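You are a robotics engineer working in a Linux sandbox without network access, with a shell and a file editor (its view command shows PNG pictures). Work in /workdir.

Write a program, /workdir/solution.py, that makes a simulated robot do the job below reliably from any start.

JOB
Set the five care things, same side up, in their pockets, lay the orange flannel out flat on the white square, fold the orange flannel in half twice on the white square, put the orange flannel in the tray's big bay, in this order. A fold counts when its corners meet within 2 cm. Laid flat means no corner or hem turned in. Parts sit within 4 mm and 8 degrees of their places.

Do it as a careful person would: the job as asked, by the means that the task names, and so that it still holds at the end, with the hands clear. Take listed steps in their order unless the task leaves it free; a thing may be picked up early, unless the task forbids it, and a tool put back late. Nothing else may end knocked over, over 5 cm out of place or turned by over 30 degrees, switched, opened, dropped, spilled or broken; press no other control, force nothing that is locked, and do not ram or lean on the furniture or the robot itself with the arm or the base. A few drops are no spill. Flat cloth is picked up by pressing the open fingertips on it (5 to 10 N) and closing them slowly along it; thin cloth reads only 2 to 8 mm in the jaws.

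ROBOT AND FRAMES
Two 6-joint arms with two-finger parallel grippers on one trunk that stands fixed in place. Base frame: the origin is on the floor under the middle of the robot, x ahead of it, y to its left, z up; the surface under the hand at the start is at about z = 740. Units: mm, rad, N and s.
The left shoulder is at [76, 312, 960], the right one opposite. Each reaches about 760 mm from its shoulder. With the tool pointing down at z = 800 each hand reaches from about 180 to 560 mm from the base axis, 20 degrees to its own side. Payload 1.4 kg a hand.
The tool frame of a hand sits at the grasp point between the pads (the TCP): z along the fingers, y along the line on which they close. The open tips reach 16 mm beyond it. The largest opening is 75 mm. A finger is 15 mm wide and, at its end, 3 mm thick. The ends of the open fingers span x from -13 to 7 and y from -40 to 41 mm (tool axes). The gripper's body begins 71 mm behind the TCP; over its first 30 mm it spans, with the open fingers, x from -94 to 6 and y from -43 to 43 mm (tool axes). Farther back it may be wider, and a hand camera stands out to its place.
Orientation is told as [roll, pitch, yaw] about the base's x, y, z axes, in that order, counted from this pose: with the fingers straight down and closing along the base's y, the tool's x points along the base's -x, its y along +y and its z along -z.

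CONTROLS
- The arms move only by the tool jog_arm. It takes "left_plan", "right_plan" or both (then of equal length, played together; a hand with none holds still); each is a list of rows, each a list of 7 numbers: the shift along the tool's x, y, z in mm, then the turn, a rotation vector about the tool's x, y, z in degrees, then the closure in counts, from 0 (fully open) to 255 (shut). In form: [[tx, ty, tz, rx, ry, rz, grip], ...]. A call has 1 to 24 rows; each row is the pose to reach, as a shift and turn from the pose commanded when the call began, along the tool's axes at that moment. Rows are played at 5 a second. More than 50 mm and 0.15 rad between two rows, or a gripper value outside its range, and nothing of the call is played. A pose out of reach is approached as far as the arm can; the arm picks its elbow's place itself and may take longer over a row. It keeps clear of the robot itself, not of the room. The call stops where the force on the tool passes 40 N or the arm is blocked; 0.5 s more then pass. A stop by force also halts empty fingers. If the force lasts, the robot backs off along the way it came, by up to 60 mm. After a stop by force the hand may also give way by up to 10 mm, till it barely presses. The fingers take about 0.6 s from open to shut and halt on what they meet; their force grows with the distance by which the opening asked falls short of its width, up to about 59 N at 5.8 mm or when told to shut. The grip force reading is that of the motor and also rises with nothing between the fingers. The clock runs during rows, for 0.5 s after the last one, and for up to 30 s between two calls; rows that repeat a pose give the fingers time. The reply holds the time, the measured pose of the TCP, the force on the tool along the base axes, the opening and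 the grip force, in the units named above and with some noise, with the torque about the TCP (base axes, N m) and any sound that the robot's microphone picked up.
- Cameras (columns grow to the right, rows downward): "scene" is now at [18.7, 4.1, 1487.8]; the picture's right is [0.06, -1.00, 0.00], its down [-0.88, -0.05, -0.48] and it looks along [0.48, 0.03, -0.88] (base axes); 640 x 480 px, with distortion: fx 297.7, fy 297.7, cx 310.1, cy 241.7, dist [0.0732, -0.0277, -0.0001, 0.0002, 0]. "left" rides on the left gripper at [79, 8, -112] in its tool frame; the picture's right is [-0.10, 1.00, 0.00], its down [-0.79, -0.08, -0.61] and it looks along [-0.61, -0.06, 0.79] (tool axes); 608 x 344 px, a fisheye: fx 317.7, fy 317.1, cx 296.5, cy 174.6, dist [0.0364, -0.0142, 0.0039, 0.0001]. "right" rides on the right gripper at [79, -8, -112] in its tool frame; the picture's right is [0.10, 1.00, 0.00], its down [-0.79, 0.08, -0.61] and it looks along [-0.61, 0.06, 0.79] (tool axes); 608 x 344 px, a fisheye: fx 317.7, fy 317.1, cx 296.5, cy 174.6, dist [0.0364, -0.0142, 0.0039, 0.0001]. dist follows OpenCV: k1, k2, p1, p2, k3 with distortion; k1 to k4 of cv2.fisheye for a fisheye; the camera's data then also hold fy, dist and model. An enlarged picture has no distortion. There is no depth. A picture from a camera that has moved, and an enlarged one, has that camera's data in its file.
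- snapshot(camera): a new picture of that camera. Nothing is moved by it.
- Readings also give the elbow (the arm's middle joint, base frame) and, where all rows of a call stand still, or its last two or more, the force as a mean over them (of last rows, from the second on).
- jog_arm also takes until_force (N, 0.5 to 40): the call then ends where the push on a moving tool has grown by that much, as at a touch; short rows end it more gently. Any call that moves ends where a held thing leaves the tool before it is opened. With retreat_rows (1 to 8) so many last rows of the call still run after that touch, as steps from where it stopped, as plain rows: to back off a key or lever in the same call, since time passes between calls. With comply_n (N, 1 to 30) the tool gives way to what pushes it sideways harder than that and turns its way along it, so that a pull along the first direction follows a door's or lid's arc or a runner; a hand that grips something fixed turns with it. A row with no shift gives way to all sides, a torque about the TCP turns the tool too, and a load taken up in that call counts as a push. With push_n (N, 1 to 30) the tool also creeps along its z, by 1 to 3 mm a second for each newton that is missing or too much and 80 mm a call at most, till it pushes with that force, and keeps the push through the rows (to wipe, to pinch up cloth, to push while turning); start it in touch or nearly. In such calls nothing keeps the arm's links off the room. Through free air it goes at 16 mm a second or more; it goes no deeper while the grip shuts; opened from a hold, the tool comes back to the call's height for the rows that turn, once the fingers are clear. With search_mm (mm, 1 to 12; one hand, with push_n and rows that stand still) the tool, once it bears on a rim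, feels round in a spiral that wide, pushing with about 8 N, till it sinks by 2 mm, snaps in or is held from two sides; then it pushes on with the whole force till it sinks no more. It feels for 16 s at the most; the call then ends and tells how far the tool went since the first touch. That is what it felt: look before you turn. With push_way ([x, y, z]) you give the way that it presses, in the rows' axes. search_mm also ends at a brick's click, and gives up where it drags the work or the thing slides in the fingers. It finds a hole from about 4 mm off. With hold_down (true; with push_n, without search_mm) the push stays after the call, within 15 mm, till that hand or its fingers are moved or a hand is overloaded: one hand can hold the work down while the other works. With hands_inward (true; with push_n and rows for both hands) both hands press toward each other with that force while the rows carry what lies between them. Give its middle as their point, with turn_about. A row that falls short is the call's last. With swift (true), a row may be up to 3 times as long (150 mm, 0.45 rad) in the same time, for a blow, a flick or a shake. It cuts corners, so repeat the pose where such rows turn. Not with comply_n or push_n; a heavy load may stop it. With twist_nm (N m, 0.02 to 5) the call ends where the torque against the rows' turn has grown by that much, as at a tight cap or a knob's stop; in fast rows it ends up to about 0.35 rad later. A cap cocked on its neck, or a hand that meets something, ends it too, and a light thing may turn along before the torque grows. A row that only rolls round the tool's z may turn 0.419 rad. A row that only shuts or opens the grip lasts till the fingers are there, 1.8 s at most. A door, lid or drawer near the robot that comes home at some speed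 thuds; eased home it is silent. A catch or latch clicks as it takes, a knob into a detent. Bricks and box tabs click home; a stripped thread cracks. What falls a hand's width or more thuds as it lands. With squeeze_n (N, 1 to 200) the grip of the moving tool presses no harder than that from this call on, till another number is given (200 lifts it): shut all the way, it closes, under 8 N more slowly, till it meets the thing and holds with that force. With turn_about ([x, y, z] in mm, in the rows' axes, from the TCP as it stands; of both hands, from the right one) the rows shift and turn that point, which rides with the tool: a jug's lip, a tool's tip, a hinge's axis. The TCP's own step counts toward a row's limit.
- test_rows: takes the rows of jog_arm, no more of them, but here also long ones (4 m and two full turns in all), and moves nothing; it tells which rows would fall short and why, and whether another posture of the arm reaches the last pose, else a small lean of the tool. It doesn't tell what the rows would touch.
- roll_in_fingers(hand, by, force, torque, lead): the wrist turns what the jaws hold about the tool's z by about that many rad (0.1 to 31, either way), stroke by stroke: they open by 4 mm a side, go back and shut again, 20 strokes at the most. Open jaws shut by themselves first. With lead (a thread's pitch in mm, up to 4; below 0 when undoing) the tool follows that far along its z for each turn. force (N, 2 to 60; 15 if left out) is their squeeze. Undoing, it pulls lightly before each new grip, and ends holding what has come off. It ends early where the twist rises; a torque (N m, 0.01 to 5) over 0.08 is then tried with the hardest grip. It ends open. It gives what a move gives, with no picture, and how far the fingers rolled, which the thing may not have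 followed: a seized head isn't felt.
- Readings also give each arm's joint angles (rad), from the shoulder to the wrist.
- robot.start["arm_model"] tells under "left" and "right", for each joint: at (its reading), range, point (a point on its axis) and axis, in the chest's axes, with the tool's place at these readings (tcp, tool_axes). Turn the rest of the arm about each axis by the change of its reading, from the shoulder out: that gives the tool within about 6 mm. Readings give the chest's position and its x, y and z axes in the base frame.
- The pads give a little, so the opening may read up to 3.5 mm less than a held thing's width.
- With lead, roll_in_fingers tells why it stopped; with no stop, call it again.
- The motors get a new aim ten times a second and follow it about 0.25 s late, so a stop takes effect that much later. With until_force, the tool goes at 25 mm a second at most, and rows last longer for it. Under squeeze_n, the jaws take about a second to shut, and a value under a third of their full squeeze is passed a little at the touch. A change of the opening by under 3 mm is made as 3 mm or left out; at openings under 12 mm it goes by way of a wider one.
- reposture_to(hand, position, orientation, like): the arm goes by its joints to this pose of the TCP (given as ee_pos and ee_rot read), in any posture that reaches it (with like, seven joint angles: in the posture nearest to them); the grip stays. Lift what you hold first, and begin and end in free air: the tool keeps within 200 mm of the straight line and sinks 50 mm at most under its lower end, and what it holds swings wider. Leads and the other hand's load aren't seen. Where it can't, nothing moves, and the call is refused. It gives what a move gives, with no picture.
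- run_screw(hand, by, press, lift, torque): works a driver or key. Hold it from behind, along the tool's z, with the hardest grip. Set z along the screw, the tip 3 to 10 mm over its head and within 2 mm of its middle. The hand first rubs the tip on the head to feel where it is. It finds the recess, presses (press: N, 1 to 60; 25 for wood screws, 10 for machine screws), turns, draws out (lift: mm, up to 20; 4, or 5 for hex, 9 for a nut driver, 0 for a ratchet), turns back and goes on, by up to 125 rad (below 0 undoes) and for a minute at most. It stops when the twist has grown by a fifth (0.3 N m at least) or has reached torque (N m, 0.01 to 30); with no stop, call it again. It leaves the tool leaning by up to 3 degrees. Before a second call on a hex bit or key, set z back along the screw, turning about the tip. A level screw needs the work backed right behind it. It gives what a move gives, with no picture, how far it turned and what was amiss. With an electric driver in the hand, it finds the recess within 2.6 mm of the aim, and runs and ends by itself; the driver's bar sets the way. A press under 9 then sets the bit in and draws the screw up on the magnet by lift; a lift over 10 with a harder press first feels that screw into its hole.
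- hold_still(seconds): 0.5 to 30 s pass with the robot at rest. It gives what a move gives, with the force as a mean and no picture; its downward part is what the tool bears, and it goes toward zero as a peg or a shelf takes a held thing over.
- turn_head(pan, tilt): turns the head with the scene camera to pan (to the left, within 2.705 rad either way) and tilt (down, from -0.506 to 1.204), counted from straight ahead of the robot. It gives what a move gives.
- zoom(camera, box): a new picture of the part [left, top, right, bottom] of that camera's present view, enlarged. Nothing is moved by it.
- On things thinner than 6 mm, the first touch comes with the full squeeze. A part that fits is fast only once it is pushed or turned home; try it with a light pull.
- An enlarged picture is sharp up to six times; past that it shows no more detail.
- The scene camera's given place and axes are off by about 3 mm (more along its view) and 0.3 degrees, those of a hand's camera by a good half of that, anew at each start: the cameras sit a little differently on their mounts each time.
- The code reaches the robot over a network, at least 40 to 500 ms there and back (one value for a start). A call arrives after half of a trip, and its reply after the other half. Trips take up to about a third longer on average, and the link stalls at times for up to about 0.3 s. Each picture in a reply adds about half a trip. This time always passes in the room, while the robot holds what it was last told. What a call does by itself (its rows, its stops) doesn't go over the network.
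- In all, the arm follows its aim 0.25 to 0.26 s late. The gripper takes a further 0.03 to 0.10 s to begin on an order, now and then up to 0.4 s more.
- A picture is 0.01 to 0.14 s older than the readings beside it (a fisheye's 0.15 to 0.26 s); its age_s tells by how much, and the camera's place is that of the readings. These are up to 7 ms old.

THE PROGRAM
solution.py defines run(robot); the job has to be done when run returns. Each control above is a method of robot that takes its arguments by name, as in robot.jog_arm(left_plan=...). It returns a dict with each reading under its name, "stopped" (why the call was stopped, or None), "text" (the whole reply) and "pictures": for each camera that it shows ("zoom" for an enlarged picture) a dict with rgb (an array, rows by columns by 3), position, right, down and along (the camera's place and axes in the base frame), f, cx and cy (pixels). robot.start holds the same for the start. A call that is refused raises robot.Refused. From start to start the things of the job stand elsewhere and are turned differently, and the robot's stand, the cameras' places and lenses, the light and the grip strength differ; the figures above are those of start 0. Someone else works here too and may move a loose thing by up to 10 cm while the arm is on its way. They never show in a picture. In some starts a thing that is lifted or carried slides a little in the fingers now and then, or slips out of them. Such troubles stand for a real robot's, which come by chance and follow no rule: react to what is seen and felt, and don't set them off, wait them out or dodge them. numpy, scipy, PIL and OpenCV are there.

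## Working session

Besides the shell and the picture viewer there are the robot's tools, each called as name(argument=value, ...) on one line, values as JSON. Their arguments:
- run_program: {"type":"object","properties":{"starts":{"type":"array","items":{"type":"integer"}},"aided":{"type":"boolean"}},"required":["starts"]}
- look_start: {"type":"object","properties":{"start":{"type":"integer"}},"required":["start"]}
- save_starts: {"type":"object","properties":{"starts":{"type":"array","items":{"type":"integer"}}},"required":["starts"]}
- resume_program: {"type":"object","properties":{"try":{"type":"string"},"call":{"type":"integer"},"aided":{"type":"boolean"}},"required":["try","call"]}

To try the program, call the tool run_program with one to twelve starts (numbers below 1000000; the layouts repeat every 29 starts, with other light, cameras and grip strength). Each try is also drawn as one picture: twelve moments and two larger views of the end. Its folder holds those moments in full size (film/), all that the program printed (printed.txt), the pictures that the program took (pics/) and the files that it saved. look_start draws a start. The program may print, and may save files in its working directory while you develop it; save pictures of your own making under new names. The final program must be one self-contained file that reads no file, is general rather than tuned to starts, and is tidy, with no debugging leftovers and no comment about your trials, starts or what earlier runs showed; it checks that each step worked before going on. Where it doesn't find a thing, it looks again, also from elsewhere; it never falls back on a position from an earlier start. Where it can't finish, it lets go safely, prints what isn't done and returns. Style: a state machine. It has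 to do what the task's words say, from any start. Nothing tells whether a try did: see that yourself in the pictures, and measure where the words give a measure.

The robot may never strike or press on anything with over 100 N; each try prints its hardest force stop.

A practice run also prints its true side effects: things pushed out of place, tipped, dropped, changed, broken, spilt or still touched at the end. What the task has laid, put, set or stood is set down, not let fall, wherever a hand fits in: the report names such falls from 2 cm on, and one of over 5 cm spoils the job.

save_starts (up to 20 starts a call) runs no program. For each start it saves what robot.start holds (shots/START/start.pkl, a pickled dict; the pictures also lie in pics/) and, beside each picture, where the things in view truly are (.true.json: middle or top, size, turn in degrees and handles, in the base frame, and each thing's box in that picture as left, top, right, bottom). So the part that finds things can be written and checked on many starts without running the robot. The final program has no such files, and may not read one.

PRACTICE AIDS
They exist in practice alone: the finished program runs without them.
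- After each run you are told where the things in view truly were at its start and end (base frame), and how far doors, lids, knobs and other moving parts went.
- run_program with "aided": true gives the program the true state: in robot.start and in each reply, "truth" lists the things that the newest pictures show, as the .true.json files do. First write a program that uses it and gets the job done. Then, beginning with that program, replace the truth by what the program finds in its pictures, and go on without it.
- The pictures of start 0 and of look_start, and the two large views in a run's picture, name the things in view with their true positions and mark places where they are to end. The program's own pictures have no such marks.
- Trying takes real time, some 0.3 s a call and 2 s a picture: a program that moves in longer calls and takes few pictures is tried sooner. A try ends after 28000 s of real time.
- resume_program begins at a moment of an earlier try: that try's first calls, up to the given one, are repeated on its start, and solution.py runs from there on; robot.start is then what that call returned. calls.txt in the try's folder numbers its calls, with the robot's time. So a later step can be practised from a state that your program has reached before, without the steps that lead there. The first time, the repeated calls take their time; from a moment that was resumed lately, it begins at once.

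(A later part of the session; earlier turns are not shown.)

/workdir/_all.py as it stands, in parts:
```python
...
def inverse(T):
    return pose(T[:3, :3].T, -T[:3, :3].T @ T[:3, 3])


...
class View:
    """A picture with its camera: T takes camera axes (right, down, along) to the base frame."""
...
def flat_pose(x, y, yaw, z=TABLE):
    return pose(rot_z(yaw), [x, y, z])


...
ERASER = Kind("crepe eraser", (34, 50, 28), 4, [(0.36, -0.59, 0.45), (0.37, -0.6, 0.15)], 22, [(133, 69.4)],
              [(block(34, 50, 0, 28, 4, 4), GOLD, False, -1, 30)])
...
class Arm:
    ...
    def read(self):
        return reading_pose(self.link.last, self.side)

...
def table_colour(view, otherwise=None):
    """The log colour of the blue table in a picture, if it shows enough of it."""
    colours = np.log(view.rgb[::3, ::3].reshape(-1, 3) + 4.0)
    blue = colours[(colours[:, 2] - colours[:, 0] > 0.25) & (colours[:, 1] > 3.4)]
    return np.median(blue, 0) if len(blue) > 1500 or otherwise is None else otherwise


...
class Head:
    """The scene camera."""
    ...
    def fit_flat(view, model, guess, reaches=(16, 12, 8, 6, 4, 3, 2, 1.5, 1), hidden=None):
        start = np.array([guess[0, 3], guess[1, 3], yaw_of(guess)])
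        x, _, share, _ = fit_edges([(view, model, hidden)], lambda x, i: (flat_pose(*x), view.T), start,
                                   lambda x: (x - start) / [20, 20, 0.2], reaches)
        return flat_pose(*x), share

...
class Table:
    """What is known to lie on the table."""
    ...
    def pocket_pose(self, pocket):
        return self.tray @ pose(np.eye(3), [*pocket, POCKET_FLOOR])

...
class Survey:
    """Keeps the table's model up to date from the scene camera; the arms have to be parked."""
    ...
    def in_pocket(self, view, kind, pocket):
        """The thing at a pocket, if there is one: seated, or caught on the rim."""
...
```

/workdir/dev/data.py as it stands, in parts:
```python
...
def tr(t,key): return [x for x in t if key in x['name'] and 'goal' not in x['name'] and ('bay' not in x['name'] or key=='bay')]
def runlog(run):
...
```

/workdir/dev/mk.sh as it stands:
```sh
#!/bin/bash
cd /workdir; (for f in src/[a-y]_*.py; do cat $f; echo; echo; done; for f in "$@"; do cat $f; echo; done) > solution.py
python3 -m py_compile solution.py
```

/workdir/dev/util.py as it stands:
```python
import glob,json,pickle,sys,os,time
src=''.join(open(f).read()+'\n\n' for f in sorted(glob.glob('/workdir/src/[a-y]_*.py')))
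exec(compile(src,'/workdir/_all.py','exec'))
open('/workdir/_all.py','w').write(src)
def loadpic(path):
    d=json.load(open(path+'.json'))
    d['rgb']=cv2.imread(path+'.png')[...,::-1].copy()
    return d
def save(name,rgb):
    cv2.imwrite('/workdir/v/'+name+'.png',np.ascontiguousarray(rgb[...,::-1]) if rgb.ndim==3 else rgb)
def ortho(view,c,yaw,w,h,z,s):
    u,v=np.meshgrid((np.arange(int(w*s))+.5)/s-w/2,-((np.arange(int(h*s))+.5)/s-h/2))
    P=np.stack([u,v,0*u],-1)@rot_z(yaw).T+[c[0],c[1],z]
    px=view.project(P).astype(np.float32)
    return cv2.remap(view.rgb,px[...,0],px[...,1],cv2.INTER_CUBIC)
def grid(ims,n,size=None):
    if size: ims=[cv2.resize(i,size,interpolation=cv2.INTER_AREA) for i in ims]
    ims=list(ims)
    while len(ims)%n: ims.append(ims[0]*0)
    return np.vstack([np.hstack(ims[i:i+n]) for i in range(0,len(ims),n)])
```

```bash
cd /workdir && wc -l src/*.py dev/*.py && cat src/z_main.py && cat src/j_porter.py
```

```text
   117 src/a_geom.py
    79 src/b_kin.py
   174 src/c_edges.py
   119 src/d_shapes.py
   286 src/e_arm.py
   177 src/f_scene.py
   369 src/g_plan.py
   123 src/h_survey.py
   168 src/i_hands.py
   207 src/j_porter.py
   114 src/z_main.py
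    40 dev/data.py
    26 dev/dry.py
     7 dev/e10.py
     4 dev/e11.py
    22 dev/e12.py
    20 dev/e2.py
    19 dev/e3.py
    27 dev/e4.py
    21 dev/e5.py
    20 dev/e6.py
    12 dev/e7.py
    12 dev/e8.py
    12 dev/e9.py
    25 dev/exp_head.py
     2 dev/fake.py
    20 dev/handfit.py
    12 dev/l1.py
     7 dev/l2.py
    11 dev/l3.py
     5 dev/l4.py
    37 dev/log0.py
   557 dev/logger.py
     1 dev/main.py
    18 dev/multi.py
    63 dev/old_kin.py
    22 dev/plan_all.py
    19 dev/shape.py
    15 dev/show.py
     7 dev/t1.py
    22 dev/t10.py
    21 dev/t2.py
    17 dev/t3.py
    40 dev/t4.py
    47 dev/t5.py
    17 dev/t6.py
    30 dev/t7.py
     3 dev/t8.py
     9 dev/t9.py
    27 dev/things.py
    11 dev/trace.py
    20 dev/util.py
     8 dev/x1.py
  3268 total
class Job:
    """The state machine. Each state is a method that gives the next state, or None at the end."""

    LIMITS = {"find": 4, "plan": 60, "troubles": 14}

    def __init__(self, robot):
        self.link = Link(robot)
        self.head, self.hands = Head(self.link), Hands(self.link, None)
        self.table = self.survey = self.step = self.tray_home = None
        self.counts, self.drawn = {}, np.zeros(3)
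        self.steps = ["set the care things in their pockets", "lay the flannel out flat", "fold the flannel once",
                      "fold the flannel again", "put the flannel in the bay"]

    def count(self, what, limit, complaint):
        self.counts[what] = self.counts.get(what, 0) + 1
        if self.counts[what] > limit:
            raise Stuck(complaint)

    def run(self):
        state = self.find
        while state:
            note('STATE', state.__name__, self.link.last['time_s'])  #D
            try:
                state = state()
            except Stuck as reason:
                print(f"Not done: {'; '.join(self.steps)} ({reason}).")
                state = None

    def find(self):
        self.count("find", 3, "the tray or the square is not to be found")
        self.hands.park()
        fixtures = self.head.find_fixtures()
        if fixtures is None:
            return self.find
        self.table = self.hands.table = Table(*fixtures)
        self.survey = Survey(self.head, self.table)
        self.survey.all()
        for arm in self.hands.arms:
            self.hands.calibrate(arm)
        return self.plan

    def look(self):
        self.hands.park()
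        self.survey.all()
        return self.plan

    def plan(self):
        self.count("plan", 26, "too many tries")
        things = [thing for thing in self.table.things if not thing.pocket]
        if not things:
            if len(self.table.things) == sum(len(kind.pockets) for kind in KINDS):
                return self.put_tray_back
            self.count("missing", 3, "a care thing is not to be found")
            return self.look
        things.sort(key=lambda thing: KINDS.index(thing.kind.upright))
        self.step = Planner(self.table, self.hands.arms).next_step(things)
        if self.step is None:
            self.count("no way", 2, "a care thing is out of reach")
            return self.look
        self.hands.park(*[arm for arm in self.hands.arms if arm is not self.step.arm])
        return self.carry if isinstance(self.step, Leg) else self.drag

    def carry(self):
        leg = self.step
        note('LEG', leg.thing.kind.name, leg.arm.side, leg.grasps[0].tilt, leg.grasps[0].across, leg.pocket, leg.thing.T[:2, 3], leg.goal[:2, 3], leg.cost)  #D
        porter = Porter(self.hands, leg)
        try:
            porter.run()
        except Trouble as trouble:
            note('TROUBLE', trouble)  #D
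            if porter.hold is None:
                self.table.mishaps.append((porter.origin[:2, 3], leg.headings[0]))
            porter.give_up()
        return self.look

    def drag(self):
        drag, table = self.step, self.table
        note('DRAG', drag.thing and drag.thing.kind.name, drag.on_top, drag.arm.side, drag.tool[:3, 3], drag.tool[:3, 2], drag.shift, drag.outcome[:2, 3])  #D
        if drag.thing:
            table.mishaps.append((drag.thing.T[:2, 3], None))
            drag.thing.sure = False
        try:
            if drag.on_top:
                self.hands.draw([drag], 5)
            else:
                self.hands.shove(drag)
        except Trouble as trouble:
            note('TROUBLE', trouble)  #D
            return self.look
        if drag.thing:
            drag.thing.T = drag.outcome
            return self.look
        before = table.tray
        table.move_tray(drag.outcome)
        self.look()
        self.drawn += table.tray[:3, 3] - before[:3, 3]
        return self.plan

    def put_tray_back(self):
        if np.linalg.norm(self.drawn) > 25:
            self.step = Planner(self.table, self.hands.arms).tray_back(-self.drawn)
            if self.step:
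                return self.drag
            note('CANNOT RESTORE', self.drawn)  #D
        self.steps.pop(0)
        return None


class Stuck(Exception):
    """The job can't be finished."""


def run(robot):
    Job(robot).run()
class Porter:
    """Carries out one leg: takes a thing, carries it and leaves it."""

    SQUEEZE, MARGIN, OVER_POCKET = 24, 14.0, TRAY_TOP - POCKET_FLOOR + 7

    def __init__(self, hands, leg):
        self.hands, self.table, self.leg = hands, hands.table, leg
        self.arm, self.thing, self.kind = leg.arm, leg.thing, leg.thing.kind
        self.grasp, self.heading, self.origin, self.hold = leg.grasps[0], leg.headings[0], leg.thing.T, None

    def spot(self):
        """The thing's pose as this arm reckons, from the hand's camera; it has to be near where it was seen before."""
        view, known = self.arm.picture(), self.origin
        lean = 0.12 if known[2, 3] - TABLE > 8 else 0.012
        T, match = fit_thing(view, self.kind, known, (6, 6, 4, lean, lean, 0.15), 7.0)
        T = self.at_likely_distance(view, T, known, [1, 1, 3])
        off, turn = offset_from(T, known, self.kind)
        note('spot', self.kind.name, (T[:3, 3] - known[:3, 3]).round(1), turn, match)  #D
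        if match < 0.5 or off > 15 or turn > 0.25:
            raise Trouble(f"the {self.kind.name} is not where it was")
        return T

    def at_likely_distance(self, view, seen, expected, weight):
        """A picture tells the direction to a thing well, but not its distance: take the one nearest to what was expected."""
        middle = [0, 0, self.grasp.height]
        ray = unit(apply(seen, middle) - view.T[:3, 3])
        pull = np.multiply(weight, ray)
        return shifted(seen, ray * (pull @ (apply(expected, middle) - apply(seen, middle))) / (pull @ ray))

    def take(self):
        """Close the jaws on the thing."""
        arm, grasp = self.arm, self.grasp
        self.thing.sure = False
        arm.grip = counts(grasp.width + grasp.SPARE_TO_TAKE)
        away = grasp.tool(self.origin, self.heading, grasp.BACK, 10)
        self.hands.travel({arm: away})
        arm.settle(away, grasp.tool(self.origin, self.heading), 4.0, 1)
        seen = self.spot()
        self.heading += 0 if self.kind.round else wrap(yaw_of(seen) - yaw_of(self.origin), math.pi)
        near = grasp.tool(seen, self.heading, grasp.BACK * 0.7, 4)
        arm.settle(near, grasp.tool(seen, self.heading), 2.0, 3)
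        seen = self.spot()
        tool = grasp.tool(seen, self.heading)
        arm.glide(near, tool, until_force=14)
        note('at grasp', (inverse(tool) @ arm.tool)[:3, 3], self.hands.link.last['stopped'])  #D
        if np.linalg.norm(arm.tool[:3, 3] - tool[:3, 3]) > 6:
            raise Trouble(f"the fingers did not get round the {self.kind.name}")
        arm.set_opening(0, 3, 5, squeeze_n=self.SQUEEZE)
        self.hold = self.squared(inverse(arm.tool) @ seen)
        note('closed', arm.opening, self.hands.link.last[arm.side + '_grasp_force'], self.hold[:3, 3])  #D
        self.check_grip()

    def squared(self, hold):
        """The pose in the jaws of a thing that they have centred and lined up with their pads."""
        closing = np.array([0.0, 1.0, 0.0])
        side = unit(closing - hold[:3, 2] * hold[1, 2]) if self.kind.round else hold[:3, self.grasp.across]
        hold = nudged(hold, [0, 0, 0, *np.cross(side, closing * np.sign(side[1]))], PAD)
        return shifted(hold, -closing * hold[1, 3])

    def holding(self):
        return self.hold is not None and -6 < self.arm.opening - self.grasp.width < 3

    def check_grip(self, stopped=None):
        if not self.holding():
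            raise Trouble(f"the {self.kind.name} is not in the jaws")
        if stopped:
            raise Trouble(stopped)

    def polar(self, T, heading, tilt):
        bearing = self.arm.bearing(T[:3, 3])
        return np.array([np.linalg.norm(T[:2, 3] - self.arm.kin.foot), bearing, wrap(heading - bearing), tilt])

    def route(self, first, last, bulge):
        """A way between two polar poses, swung out by the bulge and no higher than need be, with its cost."""
        arm, way = self.arm, []
        length = np.abs(last - first) @ [1, (first[0] + last[0]) / 2, 120, 160] + abs(bulge)
        for s in np.linspace(0, 1, 3 + int(length / 28)):
            radius, bearing, roll, tilt = first + s * (last - first) + [bulge * math.sin(math.pi * s), 0, 0, 0]
            way.append(pose(tool_axes(bearing + roll, tilt), [*(arm.kin.foot + radius * rot_z(bearing)[:2, 0]), TABLE]))
        load = apply(self.hold, np.vstack([self.kind.hull, self.kind.hull * [1, 0.33, 1]]))
        points = np.array([apply(T, np.vstack([load, hand_points(self.grasp.width)])) for T in way])
        under = TABLE - points[:, :len(load), 2].min(1)
        heights = self.table.lifts(points, self.MARGIN, self.thing) - under
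        heights[0] = max(heights[0], arm.tool[2, 3] - TABLE - under[0] + 8)
        heights[-1] = max(heights[-1], self.leg.goal[2, 3] - TABLE + (self.OVER_POCKET + 6 if self.leg.pocket else self.MARGIN))
        heights = ndimage.maximum_filter1d(heights, 5, mode="nearest")
        way = [shifted(T, UP * h) for T, h in zip(way, heights + under)]
        if any(arm.easy_joints(T, 0.4) is None for T in way):
            return math.inf, bulge, way
        return (1 + (heights / 25) ** 2).sum(), bulge, way

    def carry(self):
        """Carry the thing to just over its goal, round what stands in the way rather than high over it."""
        arm, leg = self.arm, self.leg
        first = self.polar(arm.tool, self.heading, self.grasp.tilt)
        last = self.polar(leg.grasps[1].tool(leg.goal, leg.headings[1]), leg.headings[1], leg.grasps[1].tilt)
        cost, _, way = min(self.route(first, last, bulge) for bulge in (0, -50, 50, -100, 100, -160))
        note('carry', cost, _, np.array([T[2, 3] - TABLE for T in way]).round())  #D
        self.check_grip(arm.move(way[0], step=12, lead=arm.offset))
        self.check_grip(arm.move(*way[1:], step=35, rest=3, lead=arm.offset))
        self.heading, self.grasp = leg.headings[1], leg.grasps[1]
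        if self.kind is not self.grasp.kind:
            self.hold = self.hold @ self.kind.own
            self.kind = self.thing.kind = self.grasp.kind

    def look_at_load(self):
        """Measure how the thing sits in the jaws, and give its goal as this arm reckons."""
        arm, view = self.arm, self.arm.picture()
        expected = view.tool @ self.hold
        T, match = fit_thing(view, self.kind, expected, (4, 1, 4, 0.02, 0.08, 0.03), axes=view.tool[:3, :3])
        if match < 0.55:
            T, match = self.search_jaws(view, match) or (T, match)
        note('load', match, (inverse(view.tool) @ T)[:3, 3] - self.hold[:3, 3], np.degrees(rotvec(T[:3, :3] @ expected[:3, :3].T)))  #D
        if match > 0.45:
            if np.linalg.norm(np.cross(T[:3, 2], expected[:3, 2])) < 0.07:
                T = nudged(T, [0, 0, 0, *rotvec(expected[:3, :3] @ T[:3, :3].T)], apply(T, [0, 0, self.grasp.height]))
            self.hold = inverse(view.tool) @ self.at_likely_distance(view, T, expected, [1, 1, 0.15])
        self.thing.T, goal = view.tool @ self.hold, self.leg.goal
        if self.leg.pocket:
            goal = view.T @ inverse(self.hands.sight_tray(arm, view)) @ goal
        self.thing.T = view.tool @ self.hold
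        turn = yaw_of(inverse(goal) @ self.thing.T)
        return goal @ pose(rot_z(turn if self.kind.round else turn - wrap(turn, math.pi)), [0, 0, 0])

    def search_jaws(self, view, match):
        """A clearly better fit for a thing that has slid or turned in the jaws, or None."""
        for pivot, slide in itertools.product((0, 0.25, -0.25), ((0, 0, 8), (8, 0, 0), (-8, 0, 0), (0, 0, 15))):
            guess = view.tool @ nudged(self.hold, [*slide, 0, pivot, 0], PAD)
            fit = fit_thing(view, self.kind, guess, (5, 1, 5, 0.02, 0.15, 0.03), axes=view.tool[:3, :3])
            if fit[1] > max(0.7, match + 0.25):
                return fit
        return None

    def tool_over(self, goal, height):
        return goal @ pose(np.eye(3), [0, 0, height]) @ inverse(self.hold)

    def aim(self):
        """Bring the thing to rest just over its pocket; gives the pocket's pose."""
        goal = self.look_at_load()
        for _ in range(4):
            self.arm.settle(self.tool_over(goal, self.OVER_POCKET), self.tool_over(goal, 0))
            self.check_grip()
            goal = self.look_at_load()
            miss = inverse(goal) @ self.thing.T
            note('aim', miss[:3, 3], np.degrees(rotvec(miss[:3, :3])), 'tray', (inverse(self.leg.goal)[:3, :3] @ goal[:3, :3] @ miss[:3, 3]).round(1), true_miss(self))  #D
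            if np.linalg.norm(miss[:2, 3]) + 40 * np.linalg.norm(rotvec(miss[:3, :3])) < 1.8:
                break
        return goal

    def seat(self):
        """Lower the thing into its pocket; if it bears on the rim, lift it and aim anew."""
        arm = self.arm
        for _ in range(5):
            goal = self.aim()
            arm.glide(self.tool_over(goal, self.OVER_POCKET), self.tool_over(goal, -2), 4, until_force=7)
            self.check_grip()
            left = (inverse(goal) @ arm.tool @ self.hold)[2, 3]
            note('lowered', (inverse(goal) @ arm.tool @ self.hold)[:3, 3], self.hands.link.last['stopped'], arm.force)  #D
            if left < 5:
                return
            ray = unit(self.hold[:3, 3] - arm.mount[:3, 3])
            error = np.clip(TRAY_TOP - POCKET_FLOOR - 0.5 - left, -4, 4)
            self.hold = shifted(self.hold, ray * error / min(-0.5, arm.tool[2, :3] @ ray))
            self.check_grip(arm.move(self.tool_over(goal, self.OVER_POCKET + 2), step=10, rest=3, lead=arm.offset))
        raise Trouble(f"the {self.kind.name} does not go into its pocket")

    def set_down(self):
        """Lower the thing onto the table: upright, if the hand can be turned so."""
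        arm = self.arm
        over = self.tool_over(self.look_at_load(), self.MARGIN)
        if arm.easy_joints(shifted(over, -UP * 21), 0.35) is None:
            over = shifted(arm.tool, UP * (self.leg.goal[2, 3] + self.MARGIN - self.thing.T[2, 3]))
        arm.settle(over, shifted(over, -UP * 10), 4.0, 2)
        arm.glide(over, shifted(over, -UP * (self.MARGIN + 7)), 4, until_force=7)
        self.check_grip()

    def run(self):
        self.take()
        self.carry()
        if self.leg.pocket:
            self.seat()
        else:
            self.set_down()
        self.let_go()

    def let_go(self):
        self.thing.T, self.thing.pocket, self.hold = self.leg.goal, self.leg.pocket, None
        self.arm.set_opening(self.grasp.width + self.grasp.SPARE_TO_LEAVE, 3, 1)
        self.hands.back_off(self.arm, self.grasp.BACK)

    def give_up(self):
        """End the leg safely. A thing that is still in the jaws is set down, back where it stood if that can be."""
        arm = self.arm
        if self.hold is not None:
            arm.set_opening(0, 1, 4)
        if not self.holding():
            arm.set_opening(max(arm.opening, min(75.0, arm.opening + 10) if arm.opening > 8 else 0), 2)
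            self.hands.back_off(arm, 30)
            return
        try:
            if self.leg.pocket:
                self.leg = Leg(0, arm, self.thing, (self.grasp,) * 2, self.leg.headings[:1] * 2, self.origin, None)
            self.carry()
            self.set_down()
        except Trouble:
            arm.play(arm.poses([arm.joints]) + [shifted(arm.read(), -UP * d) for d in range(5, 90, 5)], until_force=8)
        self.let_go()
```

```bash
cd /workdir && cat src/h_survey.py && cat dev/l4.py
```

```text
def hide_things(view, things, grow=3):
    """The view's mask with these things added."""
    mask = getattr(view, "hidden", np.zeros(view.rgb.shape[:2], np.uint8)).copy()
    for thing in things:
        cover(mask, view, apply(thing.T, thing.kind.hull), grow)
    return mask


def largest_part(mask):
    labels, count = ndimage.label(mask)
    return labels == 1 + np.bincount(labels.ravel())[1:].argmax() if count else labels > 0


def offset_from(T, place, kind):
    """How far (mm) and by what turn (rad) a thing is off a place."""
    turn = 0.0 if kind.round else abs(wrap(yaw_of(T) - yaw_of(place), math.pi))
    return np.linalg.norm(T[:2, 3] - place[:2, 3]), turn


def fits_around(view, kind, guess, spread):
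    """Fits of a thing from a guess; one that lies on its side is tried with its top every way."""
    if kind.upright is kind:
        return [fit_thing(view, kind, guess, spread)]
    return [fit_thing(view, kind, guess @ pose(rot_z(turn), [0, 0, 0]), spread[:5] + (0.3,), 7.0)
            for turn in np.arange(8) * math.pi / 4]


class Survey:
    """Keeps the table's model up to date from the scene camera; the arms have to be parked."""

    def __init__(self, head, table):
        self.head, self.table = head, table

    def all(self):
        self.head.overview()
        view = self.tray()
        self.cloth()
        found = [thing for kind in KINDS for pocket in kind.pockets for thing in self.in_pocket(view, kind, pocket)]
        for kind in (BRUSH, TIN, JAR, ERASER):
            while sum(thing.kind.upright is kind for thing in found) < len(kind.pockets):
                thing = self.loose(kind, found)
                if thing is None:
                    break
                found.append(thing)
        self.table.things = found

    def tray(self):
        view = self.head.close_up_of(self.table.tray, TRAY_SIZE)
        hidden = hide_things(view, [thing for thing in self.table.things if thing.pocket])
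        tray, share = self.head.fit_flat(view, tray_edges, self.table.tray, (8, 6, 4, 3, 2, 1.5, 1), hidden)
        note('tray', tray[:2, 3], math.degrees(yaw_of(tray)), share)  #D
        if share < 0.55:
            other, other_share, other_view = self.head.find_tray()
            if other_share > share:
                tray, share, view = other, other_share, other_view
        if share < 0.3:
            raise Trouble("the tray is not to be seen")
        self.table.tray = tray
        return view

    def cloth(self):
        grid = ground_grid(self.head.TABLE_LOW, self.head.TABLE_HIGH, TABLE + 4, 3.0)
        mask = largest_part(from_above(self.head.wide, cloth_mask(self.head.wide), grid) > 127)
        if mask.sum() > 200:
            (x, y), (length, width), turn = cv2.minAreaRect(np.float32(grid[mask][:, :2]))
            self.table.cloth = (flat_pose(x, y, math.radians(turn)), (length + 8, width + 8, 18.0))

    def in_pocket(self, view, kind, pocket):
        """The thing at a pocket, if there is one: seated, or caught on the rim."""
        place, rim = self.table.pocket_pose(pocket), TRAY_TOP - POCKET_FLOOR
        T, match = fit_thing(view, kind, place, reach=3.0, above=rim + 1)
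        off, turn = offset_from(T, place, kind)
        if match > 0.3: note('pocket', kind.name, off, math.degrees(turn), match)  #D
        if match > 0.7 and off < 3.2 and turn < 0.1:
            return [Thing(kind, T, pocket)]
        caught = [place @ nudged(np.eye(4), [*way * 2, rim / 2, *way[::-1] * [1, -1] * rim / kind.size[1::-1], 0])
                  for way in np.array([[1, 0], [-1, 0], [0, 1], [0, -1]])] + [shifted(place, UP * rim)]
        fits = [fit_thing(view, kind, guess, (3, 3, 1.5, 0.05, 0.05, 0.1), 4.0, rim) for guess in caught] if match > 0.25 else []
        if fits: note('caught', [(offset_from(T, place, kind)[0].round(1), round(m, 2)) for T, m in fits])  #D
        T, match = max(fits, key=lambda fit: fit[1] - offset_from(fit[0], place, kind)[0] / 40, default=(None, 0))
        return [Thing(kind, T)] if match > 0.7 else []

    def support(self, T):
        """The height of what a thing at this place would stand on."""
        local = apply(inverse(self.table.tray), T[:3, 3])
        if plan_distance(local, TRAY_SIZE, 8) > 0:
            return 0.0
        return BAY_FLOOR if plan_distance(local - BAY_CENTRE, BAY_SIZE, 0) < -15 else TRAY_TOP - 3

    def loose(self, kind, found):
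        """One more thing of the kind, apart from those found; or None."""
        head, known = self.head, [thing for thing in self.table.things if thing.kind.upright is kind]
        guesses = [likely_places(head.wide, shape, head.TABLE_LOW, head.TABLE_HIGH, 5) for shape in [kind] + kind.lying[:1]]
        guesses = [T for rank in range(5) for places in guesses for T in places[rank:rank + 1]]
        best, tried = (0.5, None), []
        for guess in guesses + [thing.T for thing in known]:
            if any(thing.covers(guess[:3, 3], 8) for thing in found) or any(np.linalg.norm(guess[:2, 3] - p) < 20 for p in tried):
                continue
            for thing in known:
                if thing.sure and thing.T is not guess and np.all(offset_from(guess, thing.T, kind) < np.array([7, 0.2])):
                    return thing
            tried.append(guess[:2, 3])
            match, thing = self.closer_look(kind, guess)
            if match > best[0] and not any(other.covers(thing.T[:3, 3], 8) for other in found):
                best = (match, thing)
            if best[0] > 0.7:
                break
        return best[1]

    def closer_look(self, kind, near):
        view, base = self.head.close_up_of(near, kind.size, 45), self.support(near)
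        spread = (6, 6, 4, 0.2, 0.2, 0.15) if base else (6, 6, 0.01, 1e-4, 1e-4, 0.15)
        best = (0.0, None)
        for shape in [kind] + kind.lying:
            for guess in likely_places(view, shape, near[:2, 3] - 75, near[:2, 3] + 75, 1, base, 1.5):
                for T, match in fits_around(view, shape, guess, spread):
                    note('look', shape.name, shape.size, T[:3, 3], math.degrees(yaw_of(T)), match)  #D
                    match -= 0 if shape is kind else 0.1
                    if match > best[0]:
                        best = (match, Thing(shape, T, sure=match > 0.8 and base == 0))
            if best[0] > 0.88:
                break
        return best
exec(open('/workdir/dev/data.py').read())
st,P=runlog('045_start4'); z=[p for p in P if p['cam']=='zoom'][9]; w=View([p for p in P if p['cam']=='scene'][0]['pic'])
v=View(z['pic']); v.table=table_colour(w); t=tr(z['truth'],'tray')[0]
T,sh=Head.fit_flat(v,tray_edges,flat_pose(*t['centre'][:2],math.radians(t['yaw']))); tb=Table(T,None); s=Survey(None,tb)
for th in s.in_pocket(v,ERASER,ERASER.pockets[0]): print((inverse(tb.pocket_pose(ERASER.pockets[0]))@th.T).round(2))
```

```bash
cd /workdir && cat dev/data.py | head -40; dev/mk.sh dev/log0.py src/z_main.py dev/main.py; cat > dev/l4.py <<'E'
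exec(open('/workdir/dev/data.py').read())
st,P=runlog('045_start4'); Z=[p for p in P if p['cam']=='zoom']; w=View([p for p in P if p['cam']=='scene'][0]['pic'])
for i,z in enumerate(Z):
    v=View(z['pic']); v.table=table_colour(w); ts=tr(z['truth'],'tray')
    if not ts: continue
    t=ts[0]
    T,sh=Head.fit_flat(v,tray_edges,flat_pose(*t['centre'][:2],math.radians(t['yaw'])))
    if sh<0.5: continue
    tb=Table(T,None); s=Survey(None,tb); NOTES.clear()
    print(i, sh, [(np.round(e['centre'])) for e in tr(z['truth'],'eraser')], [(inverse(tb.pocket_pose(ERASER.pockets[0]))@th.T)[:3,3].round(1) for th in s.in_pocket(v,ERASER,ERASER.pockets[0])], NOTES)
E
python3 dev/l4.py
```

```text
exec(open('/workdir/dev/util.py').read())
def shot(n):
    st=pickle.load(open(f'/workdir/shots/{n}/start.pkl','rb'))
    t=json.load(open(glob.glob(f'/workdir/shots/{n}/pics/*scene.true.json')[0]))['things']
    return st,t
def tr(t,key): return [x for x in t if key in x['name'] and 'goal' not in x['name'] and ('bay' not in x['name'] or key=='bay')]
def runlog(run):
    d=glob.glob(f'/workdir/runs/{run}/')[0]
    st,LOG,extra=pickle.load(open(d+'log.pkl','rb'))
    fs=sorted(glob.glob(d+'pics/*.png'),key=lambda f:int(os.path.basename(f).split('_')[0]))
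    fs=[f for f in fs if not os.path.basename(f).startswith('000_')]
    out=[];k=0;last=st
    for name,args,rec in LOG:
        if 'left_ee_pos' in rec: last=rec
        for c,p in (rec.get('pictures') or {}).items():
            p=dict(p); p['rgb']=cv2.imread(fs[k])[...,::-1].copy(); k+=1
            out.append(dict(cam=c,args=args,pic=p,truth=rec.get('truth'),last=last,file=fs[k-1]))
    return st,out
KEY={'tin':TIN,'jar':JAR,'brush':BRUSH,'eraser':ERASER}
class FakeRobot:
    def __init__(s,st): s.start=st
def true_table(t):
    x=tr(t,'tray')[0]; tb=Table(flat_pose(*x['centre'][:2],math.radians(x['yaw'])),flat_pose(*tr(t,'square')[0]['top'][:2],0))
    for k,kind in KEY.items():
        for x in tr(t,k): tb.things.append(Thing(kind,flat_pose(*x['centre'][:2],math.radians(x['yaw']))))
    c=np.array(tr(t,'orange')[0]['own_corners'],np.float32)[:,:2]; (cx,cy),(w,h),a=cv2.minAreaRect(c.copy())
    tb.cloth=(flat_pose(cx,cy,math.radians(a)),(w+6,h+6,18))
    return tb
def fake_arms(st):
    link=Link(FakeRobot(st)); return [Arm(link,'left'),Arm(link,'right')]
class Replay:
    """a link that hands out the pictures of a run"""
    def __init__(s,pics): s.pics=list(pics)
    def call(s,name,**k):
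        p=s.pics.pop(0); return {'pictures':{p['cam']:p['pic']}}
def note(*a): print(*[np.round(x,2) if isinstance(x,(float,np.ndarray)) else x for x in a])
def draw(v,edges,im=None,c=(255,0,0)):
    im=v.rgb.copy() if im is None else im
    for p in v.project(edges.points): cv2.circle(im,(int(p[0]*8),int(p[1]*8)),6,c,-1,cv2.LINE_AA,3)
    return imTraceback (most recent call last):
  File "/workdir/dev/l4.py", line 9, in <module>
    tb=Table(T,None); s=Survey(None,tb); NOTES.clear()
                                         ^^^^^
NameError: name 'NOTES' is not defined
```

run_program(starts=[15,23,13,16,10,21], aided=true)

```text
start 15: the program ran to its end; ended at 1166 s after 557 calls; force stops 0; side effects: none; picture: runs/046_start15/film.png
truly, at the start (base frame, mm): wooden care tray middle [622.0, -261.0, 751.0], turned 1.0 degrees; small wax tin middle [664.0, 293.0, 753.0], turned 147.0 degrees; crepe eraser middle [370.0, -285.0, 754.0], turned 175.0 degrees; small wax tin middle [589.0, -452.0, 753.0], turned -141.0 degrees; cream jar middle [394.0, 445.0, 764.0], turned 52.0 degrees; welt brush middle [529.0, 436.0, 758.0], turned -124.0 degrees; orange flannel middle [541.0, 135.0, 749.0], its own corners [[448.0, 49.0, 741.0], [583.0, -20.0, 743.0], [638.0, 222.0, 741.0], [496.0, 286.0, 741.0]], 57% lying open; white square top [397.0, 130.0, 740.0], turned -90.0 degrees; tray's big bay top [556.0, -262.0, 745.0], turned 1.0 degrees
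truly, at the end (base frame, mm): wooden care tray middle [422.0, -265.0, 751.0], turned 0.0 degrees; small wax tin middle [488.0, -333.0, 762.0], turned 17.0 degrees; crepe eraser middle [555.0, -197.0, 763.0], turned 179.0 degrees; small wax tin middle [488.0, -198.0, 762.0], turned -114.0 degrees; cream jar middle [486.0, -266.0, 773.0], turned -66.0 degrees; welt brush middle [552.0, -298.0, 774.0], turned 0.0 degrees; orange flannel middle [540.0, 134.0, 749.0], its own corners [[448.0, 49.0, 741.0], [583.0, -20.0, 743.0], [638.0, 222.0, 741.0], [497.0, 284.0, 741.0]], 57% lying open; white square top [397.0, 130.0, 740.0], turned -90.0 degrees; tray's big bay top [356.0, -265.0, 745.0], turned 0.0 degrees
Not done: set the care things in their pockets; lay the flannel out flat; fold the flannel once; fold the flannel again; put the flannel in the bay (too many tries).

start 23: the program ran to its end; ended at 475 s after 253 calls; force stops 0; side effects: none; picture: runs/046_start23/film.png
truly, at the start (base frame, mm): wooden care tray middle [415.0, -196.0, 751.0], turned 179.0 degrees; small wax tin middle [336.0, 368.0, 753.0], turned 161.0 degrees; crepe eraser middle [580.0, -559.0, 754.0], turned -166.0 degrees; small wax tin middle [702.0, -380.0, 753.0], turned 12.0 degrees; cream jar middle [523.0, 405.0, 764.0], turned 134.0 degrees; welt brush middle [696.0, 422.0, 758.0], turned -103.0 degrees; orange flannel middle [541.0, 135.0, 749.0], its own corners [[448.0, 49.0, 741.0], [583.0, -20.0, 743.0], [638.0, 222.0, 741.0], [496.0, 286.0, 741.0]], 57% lying open; white square top [397.0, 130.0, 740.0], turned -90.0 degrees; tray's big bay top [481.0, -196.0, 745.0], turned 179.0 degrees
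truly, at the end (base frame, mm): wooden care tray middle [415.0, -196.0, 751.0], turned 179.0 degrees; small wax tin middle [348.0, -126.0, 762.0], turned 91.0 degrees; crepe eraser middle [281.0, -263.0, 763.0], turned -1.0 degrees; small wax tin middle [346.0, -264.0, 762.0], turned 45.0 degrees; cream jar middle [349.0, -196.0, 773.0], turned 41.0 degrees; welt brush middle [283.0, -159.0, 767.0], turned 0.0 degrees; orange flannel middle [540.0, 134.0, 749.0], its own corners [[448.0, 49.0, 741.0], [583.0, -20.0, 743.0], [638.0, 222.0, 741.0], [503.0, 284.0, 741.0]], 57% lying open; white square top [397.0, 130.0, 740.0], turned -90.0 degrees; tray's big bay top [481.0, -196.0, 745.0], turned 179.0 degrees

start 13: the program ran to its end; ended at 434 s after 206 calls; force stops 0; side effects: none; picture: runs/046_start13/film.png
truly, at the start (base frame, mm): wooden care tray middle [493.0, -165.0, 751.0], turned -156.0 degrees; small wax tin middle [672.0, 387.0, 753.0], turned 102.0 degrees; crepe eraser middle [744.0, -374.0, 754.0], turned 64.0 degrees; small wax tin middle [438.0, -421.0, 753.0], turned -173.0 degrees; cream jar middle [372.0, 411.0, 764.0], turned 15.0 degrees; welt brush middle [428.0, 522.0, 758.0], turned -73.0 degrees; orange flannel middle [541.0, 185.0, 749.0], its own corners [[448.0, 99.0, 741.0], [583.0, 30.0, 743.0], [638.0, 272.0, 741.0], [496.0, 336.0, 741.0]], 57% lying open; white square top [397.0, 180.0, 740.0], turned -90.0 degrees; tray's big bay top [554.0, -138.0, 745.0], turned -156.0 degrees
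truly, at the end (base frame, mm): wooden care tray middle [493.0, -165.0, 751.0], turned -156.0 degrees; small wax tin middle [406.0, -130.0, 762.0], turned 44.0 degrees; crepe eraser middle [399.0, -282.0, 763.0], turned 24.0 degrees; small wax tin middle [461.0, -256.0, 762.0], turned -149.0 degrees; cream jar middle [432.0, -193.0, 773.0], turned -94.0 degrees; welt brush middle [357.0, -183.0, 767.0], turned -156.0 degrees; orange flannel middle [541.0, 185.0, 749.0], its own corners [[448.0, 99.0, 741.0], [583.0, 30.0, 743.0], [638.0, 272.0, 741.0], [496.0, 336.0, 741.0]], 57% lying open; white square top [397.0, 180.0, 740.0], turned -90.0 degrees; tray's big bay top [554.0, -138.0, 745.0], turned -156.0 degrees

start 16: the program ran to its end; ended at 914 s after 468 calls; force stops 0; side effects: none; picture: runs/046_start16/film.png
truly, at the start (base frame, mm): wooden care tray middle [472.0, -304.0, 751.0], turned 179.0 degrees; small wax tin middle [686.0, 302.0, 753.0], turned 58.0 degrees; crepe eraser middle [498.0, -505.0, 754.0], turned -74.0 degrees; small wax tin middle [791.0, -205.0, 753.0], turned 15.0 degrees; cream jar middle [474.0, 386.0, 764.0], turned -41.0 degrees; welt brush middle [599.0, 476.0, 758.0], turned 63.0 degrees; orange flannel middle [550.0, 122.0, 749.0], its own corners [[471.0, 23.0, 741.0], [616.0, -24.0, 743.0], [632.0, 222.0, 741.0], [481.0, 264.0, 741.0]], 56% lying open; white square top [447.0, 130.0, 740.0], turned -90.0 degrees; tray's big bay top [538.0, -304.0, 745.0], turned 179.0 degrees
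truly, at the end (base frame, mm): wooden care tray middle [472.0, -304.0, 751.0], turned 179.0 degrees; small wax tin middle [404.0, -372.0, 762.0], turned -42.0 degrees; crepe eraser middle [338.0, -371.0, 763.0], turned 179.0 degrees; small wax tin middle [405.0, -235.0, 762.0], turned 12.0 degrees; cream jar middle [407.0, -303.0, 773.0], turned -153.0 degrees; welt brush middle [338.0, -267.0, 767.0], turned 179.0 degrees; orange flannel middle [544.0, 121.0, 749.0], its own corners [[471.0, 23.0, 741.0], [614.0, -24.0, 743.0], [630.0, 225.0, 741.0], [484.0, 262.0, 741.0]], 56% lying open; white square top [447.0, 130.0, 740.0], turned -90.0 degrees; tray's big bay top [538.0, -304.0, 745.0], turned 179.0 degrees

start 10: the program ran to its end; ended at 671 s after 327 calls; force stops 0; side effects: none; picture: runs/046_start10/film.png
truly, at the start (base frame, mm): wooden care tray middle [470.0, -234.0, 751.0], turned -2.0 degrees; small wax tin middle [578.0, 304.0, 753.0], turned 6.0 degrees; crepe eraser middle [598.0, -394.0, 754.0], turned 88.0 degrees; small wax tin middle [396.0, -542.0, 753.0], turned 74.0 degrees; cream jar middle [652.0, 352.0, 764.0], turned -18.0 degrees; welt brush middle [452.0, 435.0, 758.0], turned -118.0 degrees; orange flannel middle [541.0, 135.0, 749.0], its own corners [[448.0, 49.0, 741.0], [583.0, -20.0, 743.0], [638.0, 222.0, 741.0], [496.0, 286.0, 741.0]], 57% lying open; white square top [397.0, 130.0, 740.0], turned -90.0 degrees; tray's big bay top [404.0, -232.0, 745.0], turned -2.0 degrees
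truly, at the end (base frame, mm): wooden care tray middle [456.0, -230.0, 751.0], turned -2.0 degrees; small wax tin middle [524.0, -165.0, 762.0], turned -142.0 degrees; crepe eraser middle [593.0, -166.0, 763.0], turned 178.0 degrees; small wax tin middle [520.0, -301.0, 762.0], turned 109.0 degrees; cream jar middle [520.0, -233.0, 773.0], turned -106.0 degrees; welt brush middle [588.0, -270.0, 767.0], turned 177.0 degrees; orange flannel middle [539.0, 134.0, 749.0], its own corners [[448.0, 48.0, 741.0], [583.0, -20.0, 743.0], [638.0, 222.0, 741.0], [508.0, 281.0, 745.0]], 56% lying open; white square top [397.0, 130.0, 740.0], turned -90.0 degrees; tray's big bay top [391.0, -227.0, 745.0], turned -2.0 degrees

start 21: the program ran to its end; ended at 1072 s after 481 calls; force stops 0; side effects: none; picture: runs/046_start21/film.png
truly, at the start (base frame, mm): wooden care tray middle [577.0, -174.0, 751.0], turned 11.0 degrees; small wax tin middle [626.0, 493.0, 753.0], turned -65.0 degrees; crepe eraser middle [405.0, -410.0, 754.0], turned 149.0 degrees; small wax tin middle [304.0, -421.0, 753.0], turned 168.0 degrees; cream jar middle [570.0, 336.0, 764.0], turned 120.0 degrees; welt brush middle [399.0, 365.0, 758.0], turned -139.0 degrees; orange flannel middle [491.0, 135.0, 749.0], its own corners [[398.0, 49.0, 741.0], [533.0, -20.0, 743.0], [588.0, 222.0, 741.0], [446.0, 286.0, 741.0]], 57% lying open; white square top [347.0, 130.0, 740.0], turned -90.0 degrees; tray's big bay top [512.0, -187.0, 745.0], turned 11.0 degrees
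truly, at the end (base frame, mm): wooden care tray middle [415.0, -208.0, 751.0], turned 10.0 degrees; small wax tin middle [466.0, -130.0, 762.0], turned 179.0 degrees; crepe eraser middle [535.0, -116.0, 763.0], turned -170.0 degrees; small wax tin middle [493.0, -264.0, 762.0], turned -141.0 degrees; cream jar middle [480.0, -198.0, 773.0], turned 30.0 degrees; welt brush middle [550.0, -221.0, 767.0], turned 10.0 degrees; orange flannel middle [489.0, 136.0, 749.0], its own corners [[398.0, 49.0, 741.0], [524.0, -19.0, 744.0], [588.0, 223.0, 741.0], [446.0, 286.0, 741.0]], 56% lying open; white square top [347.0, 130.0, 740.0], turned -90.0 degrees; tray's big bay top [350.0, -220.0, 745.0], turned 10.0 degrees
Not done: set the care things in their pockets; lay the flannel out flat; fold the flannel once; fold the flannel again; put the flannel in the bay (too many tries).
```

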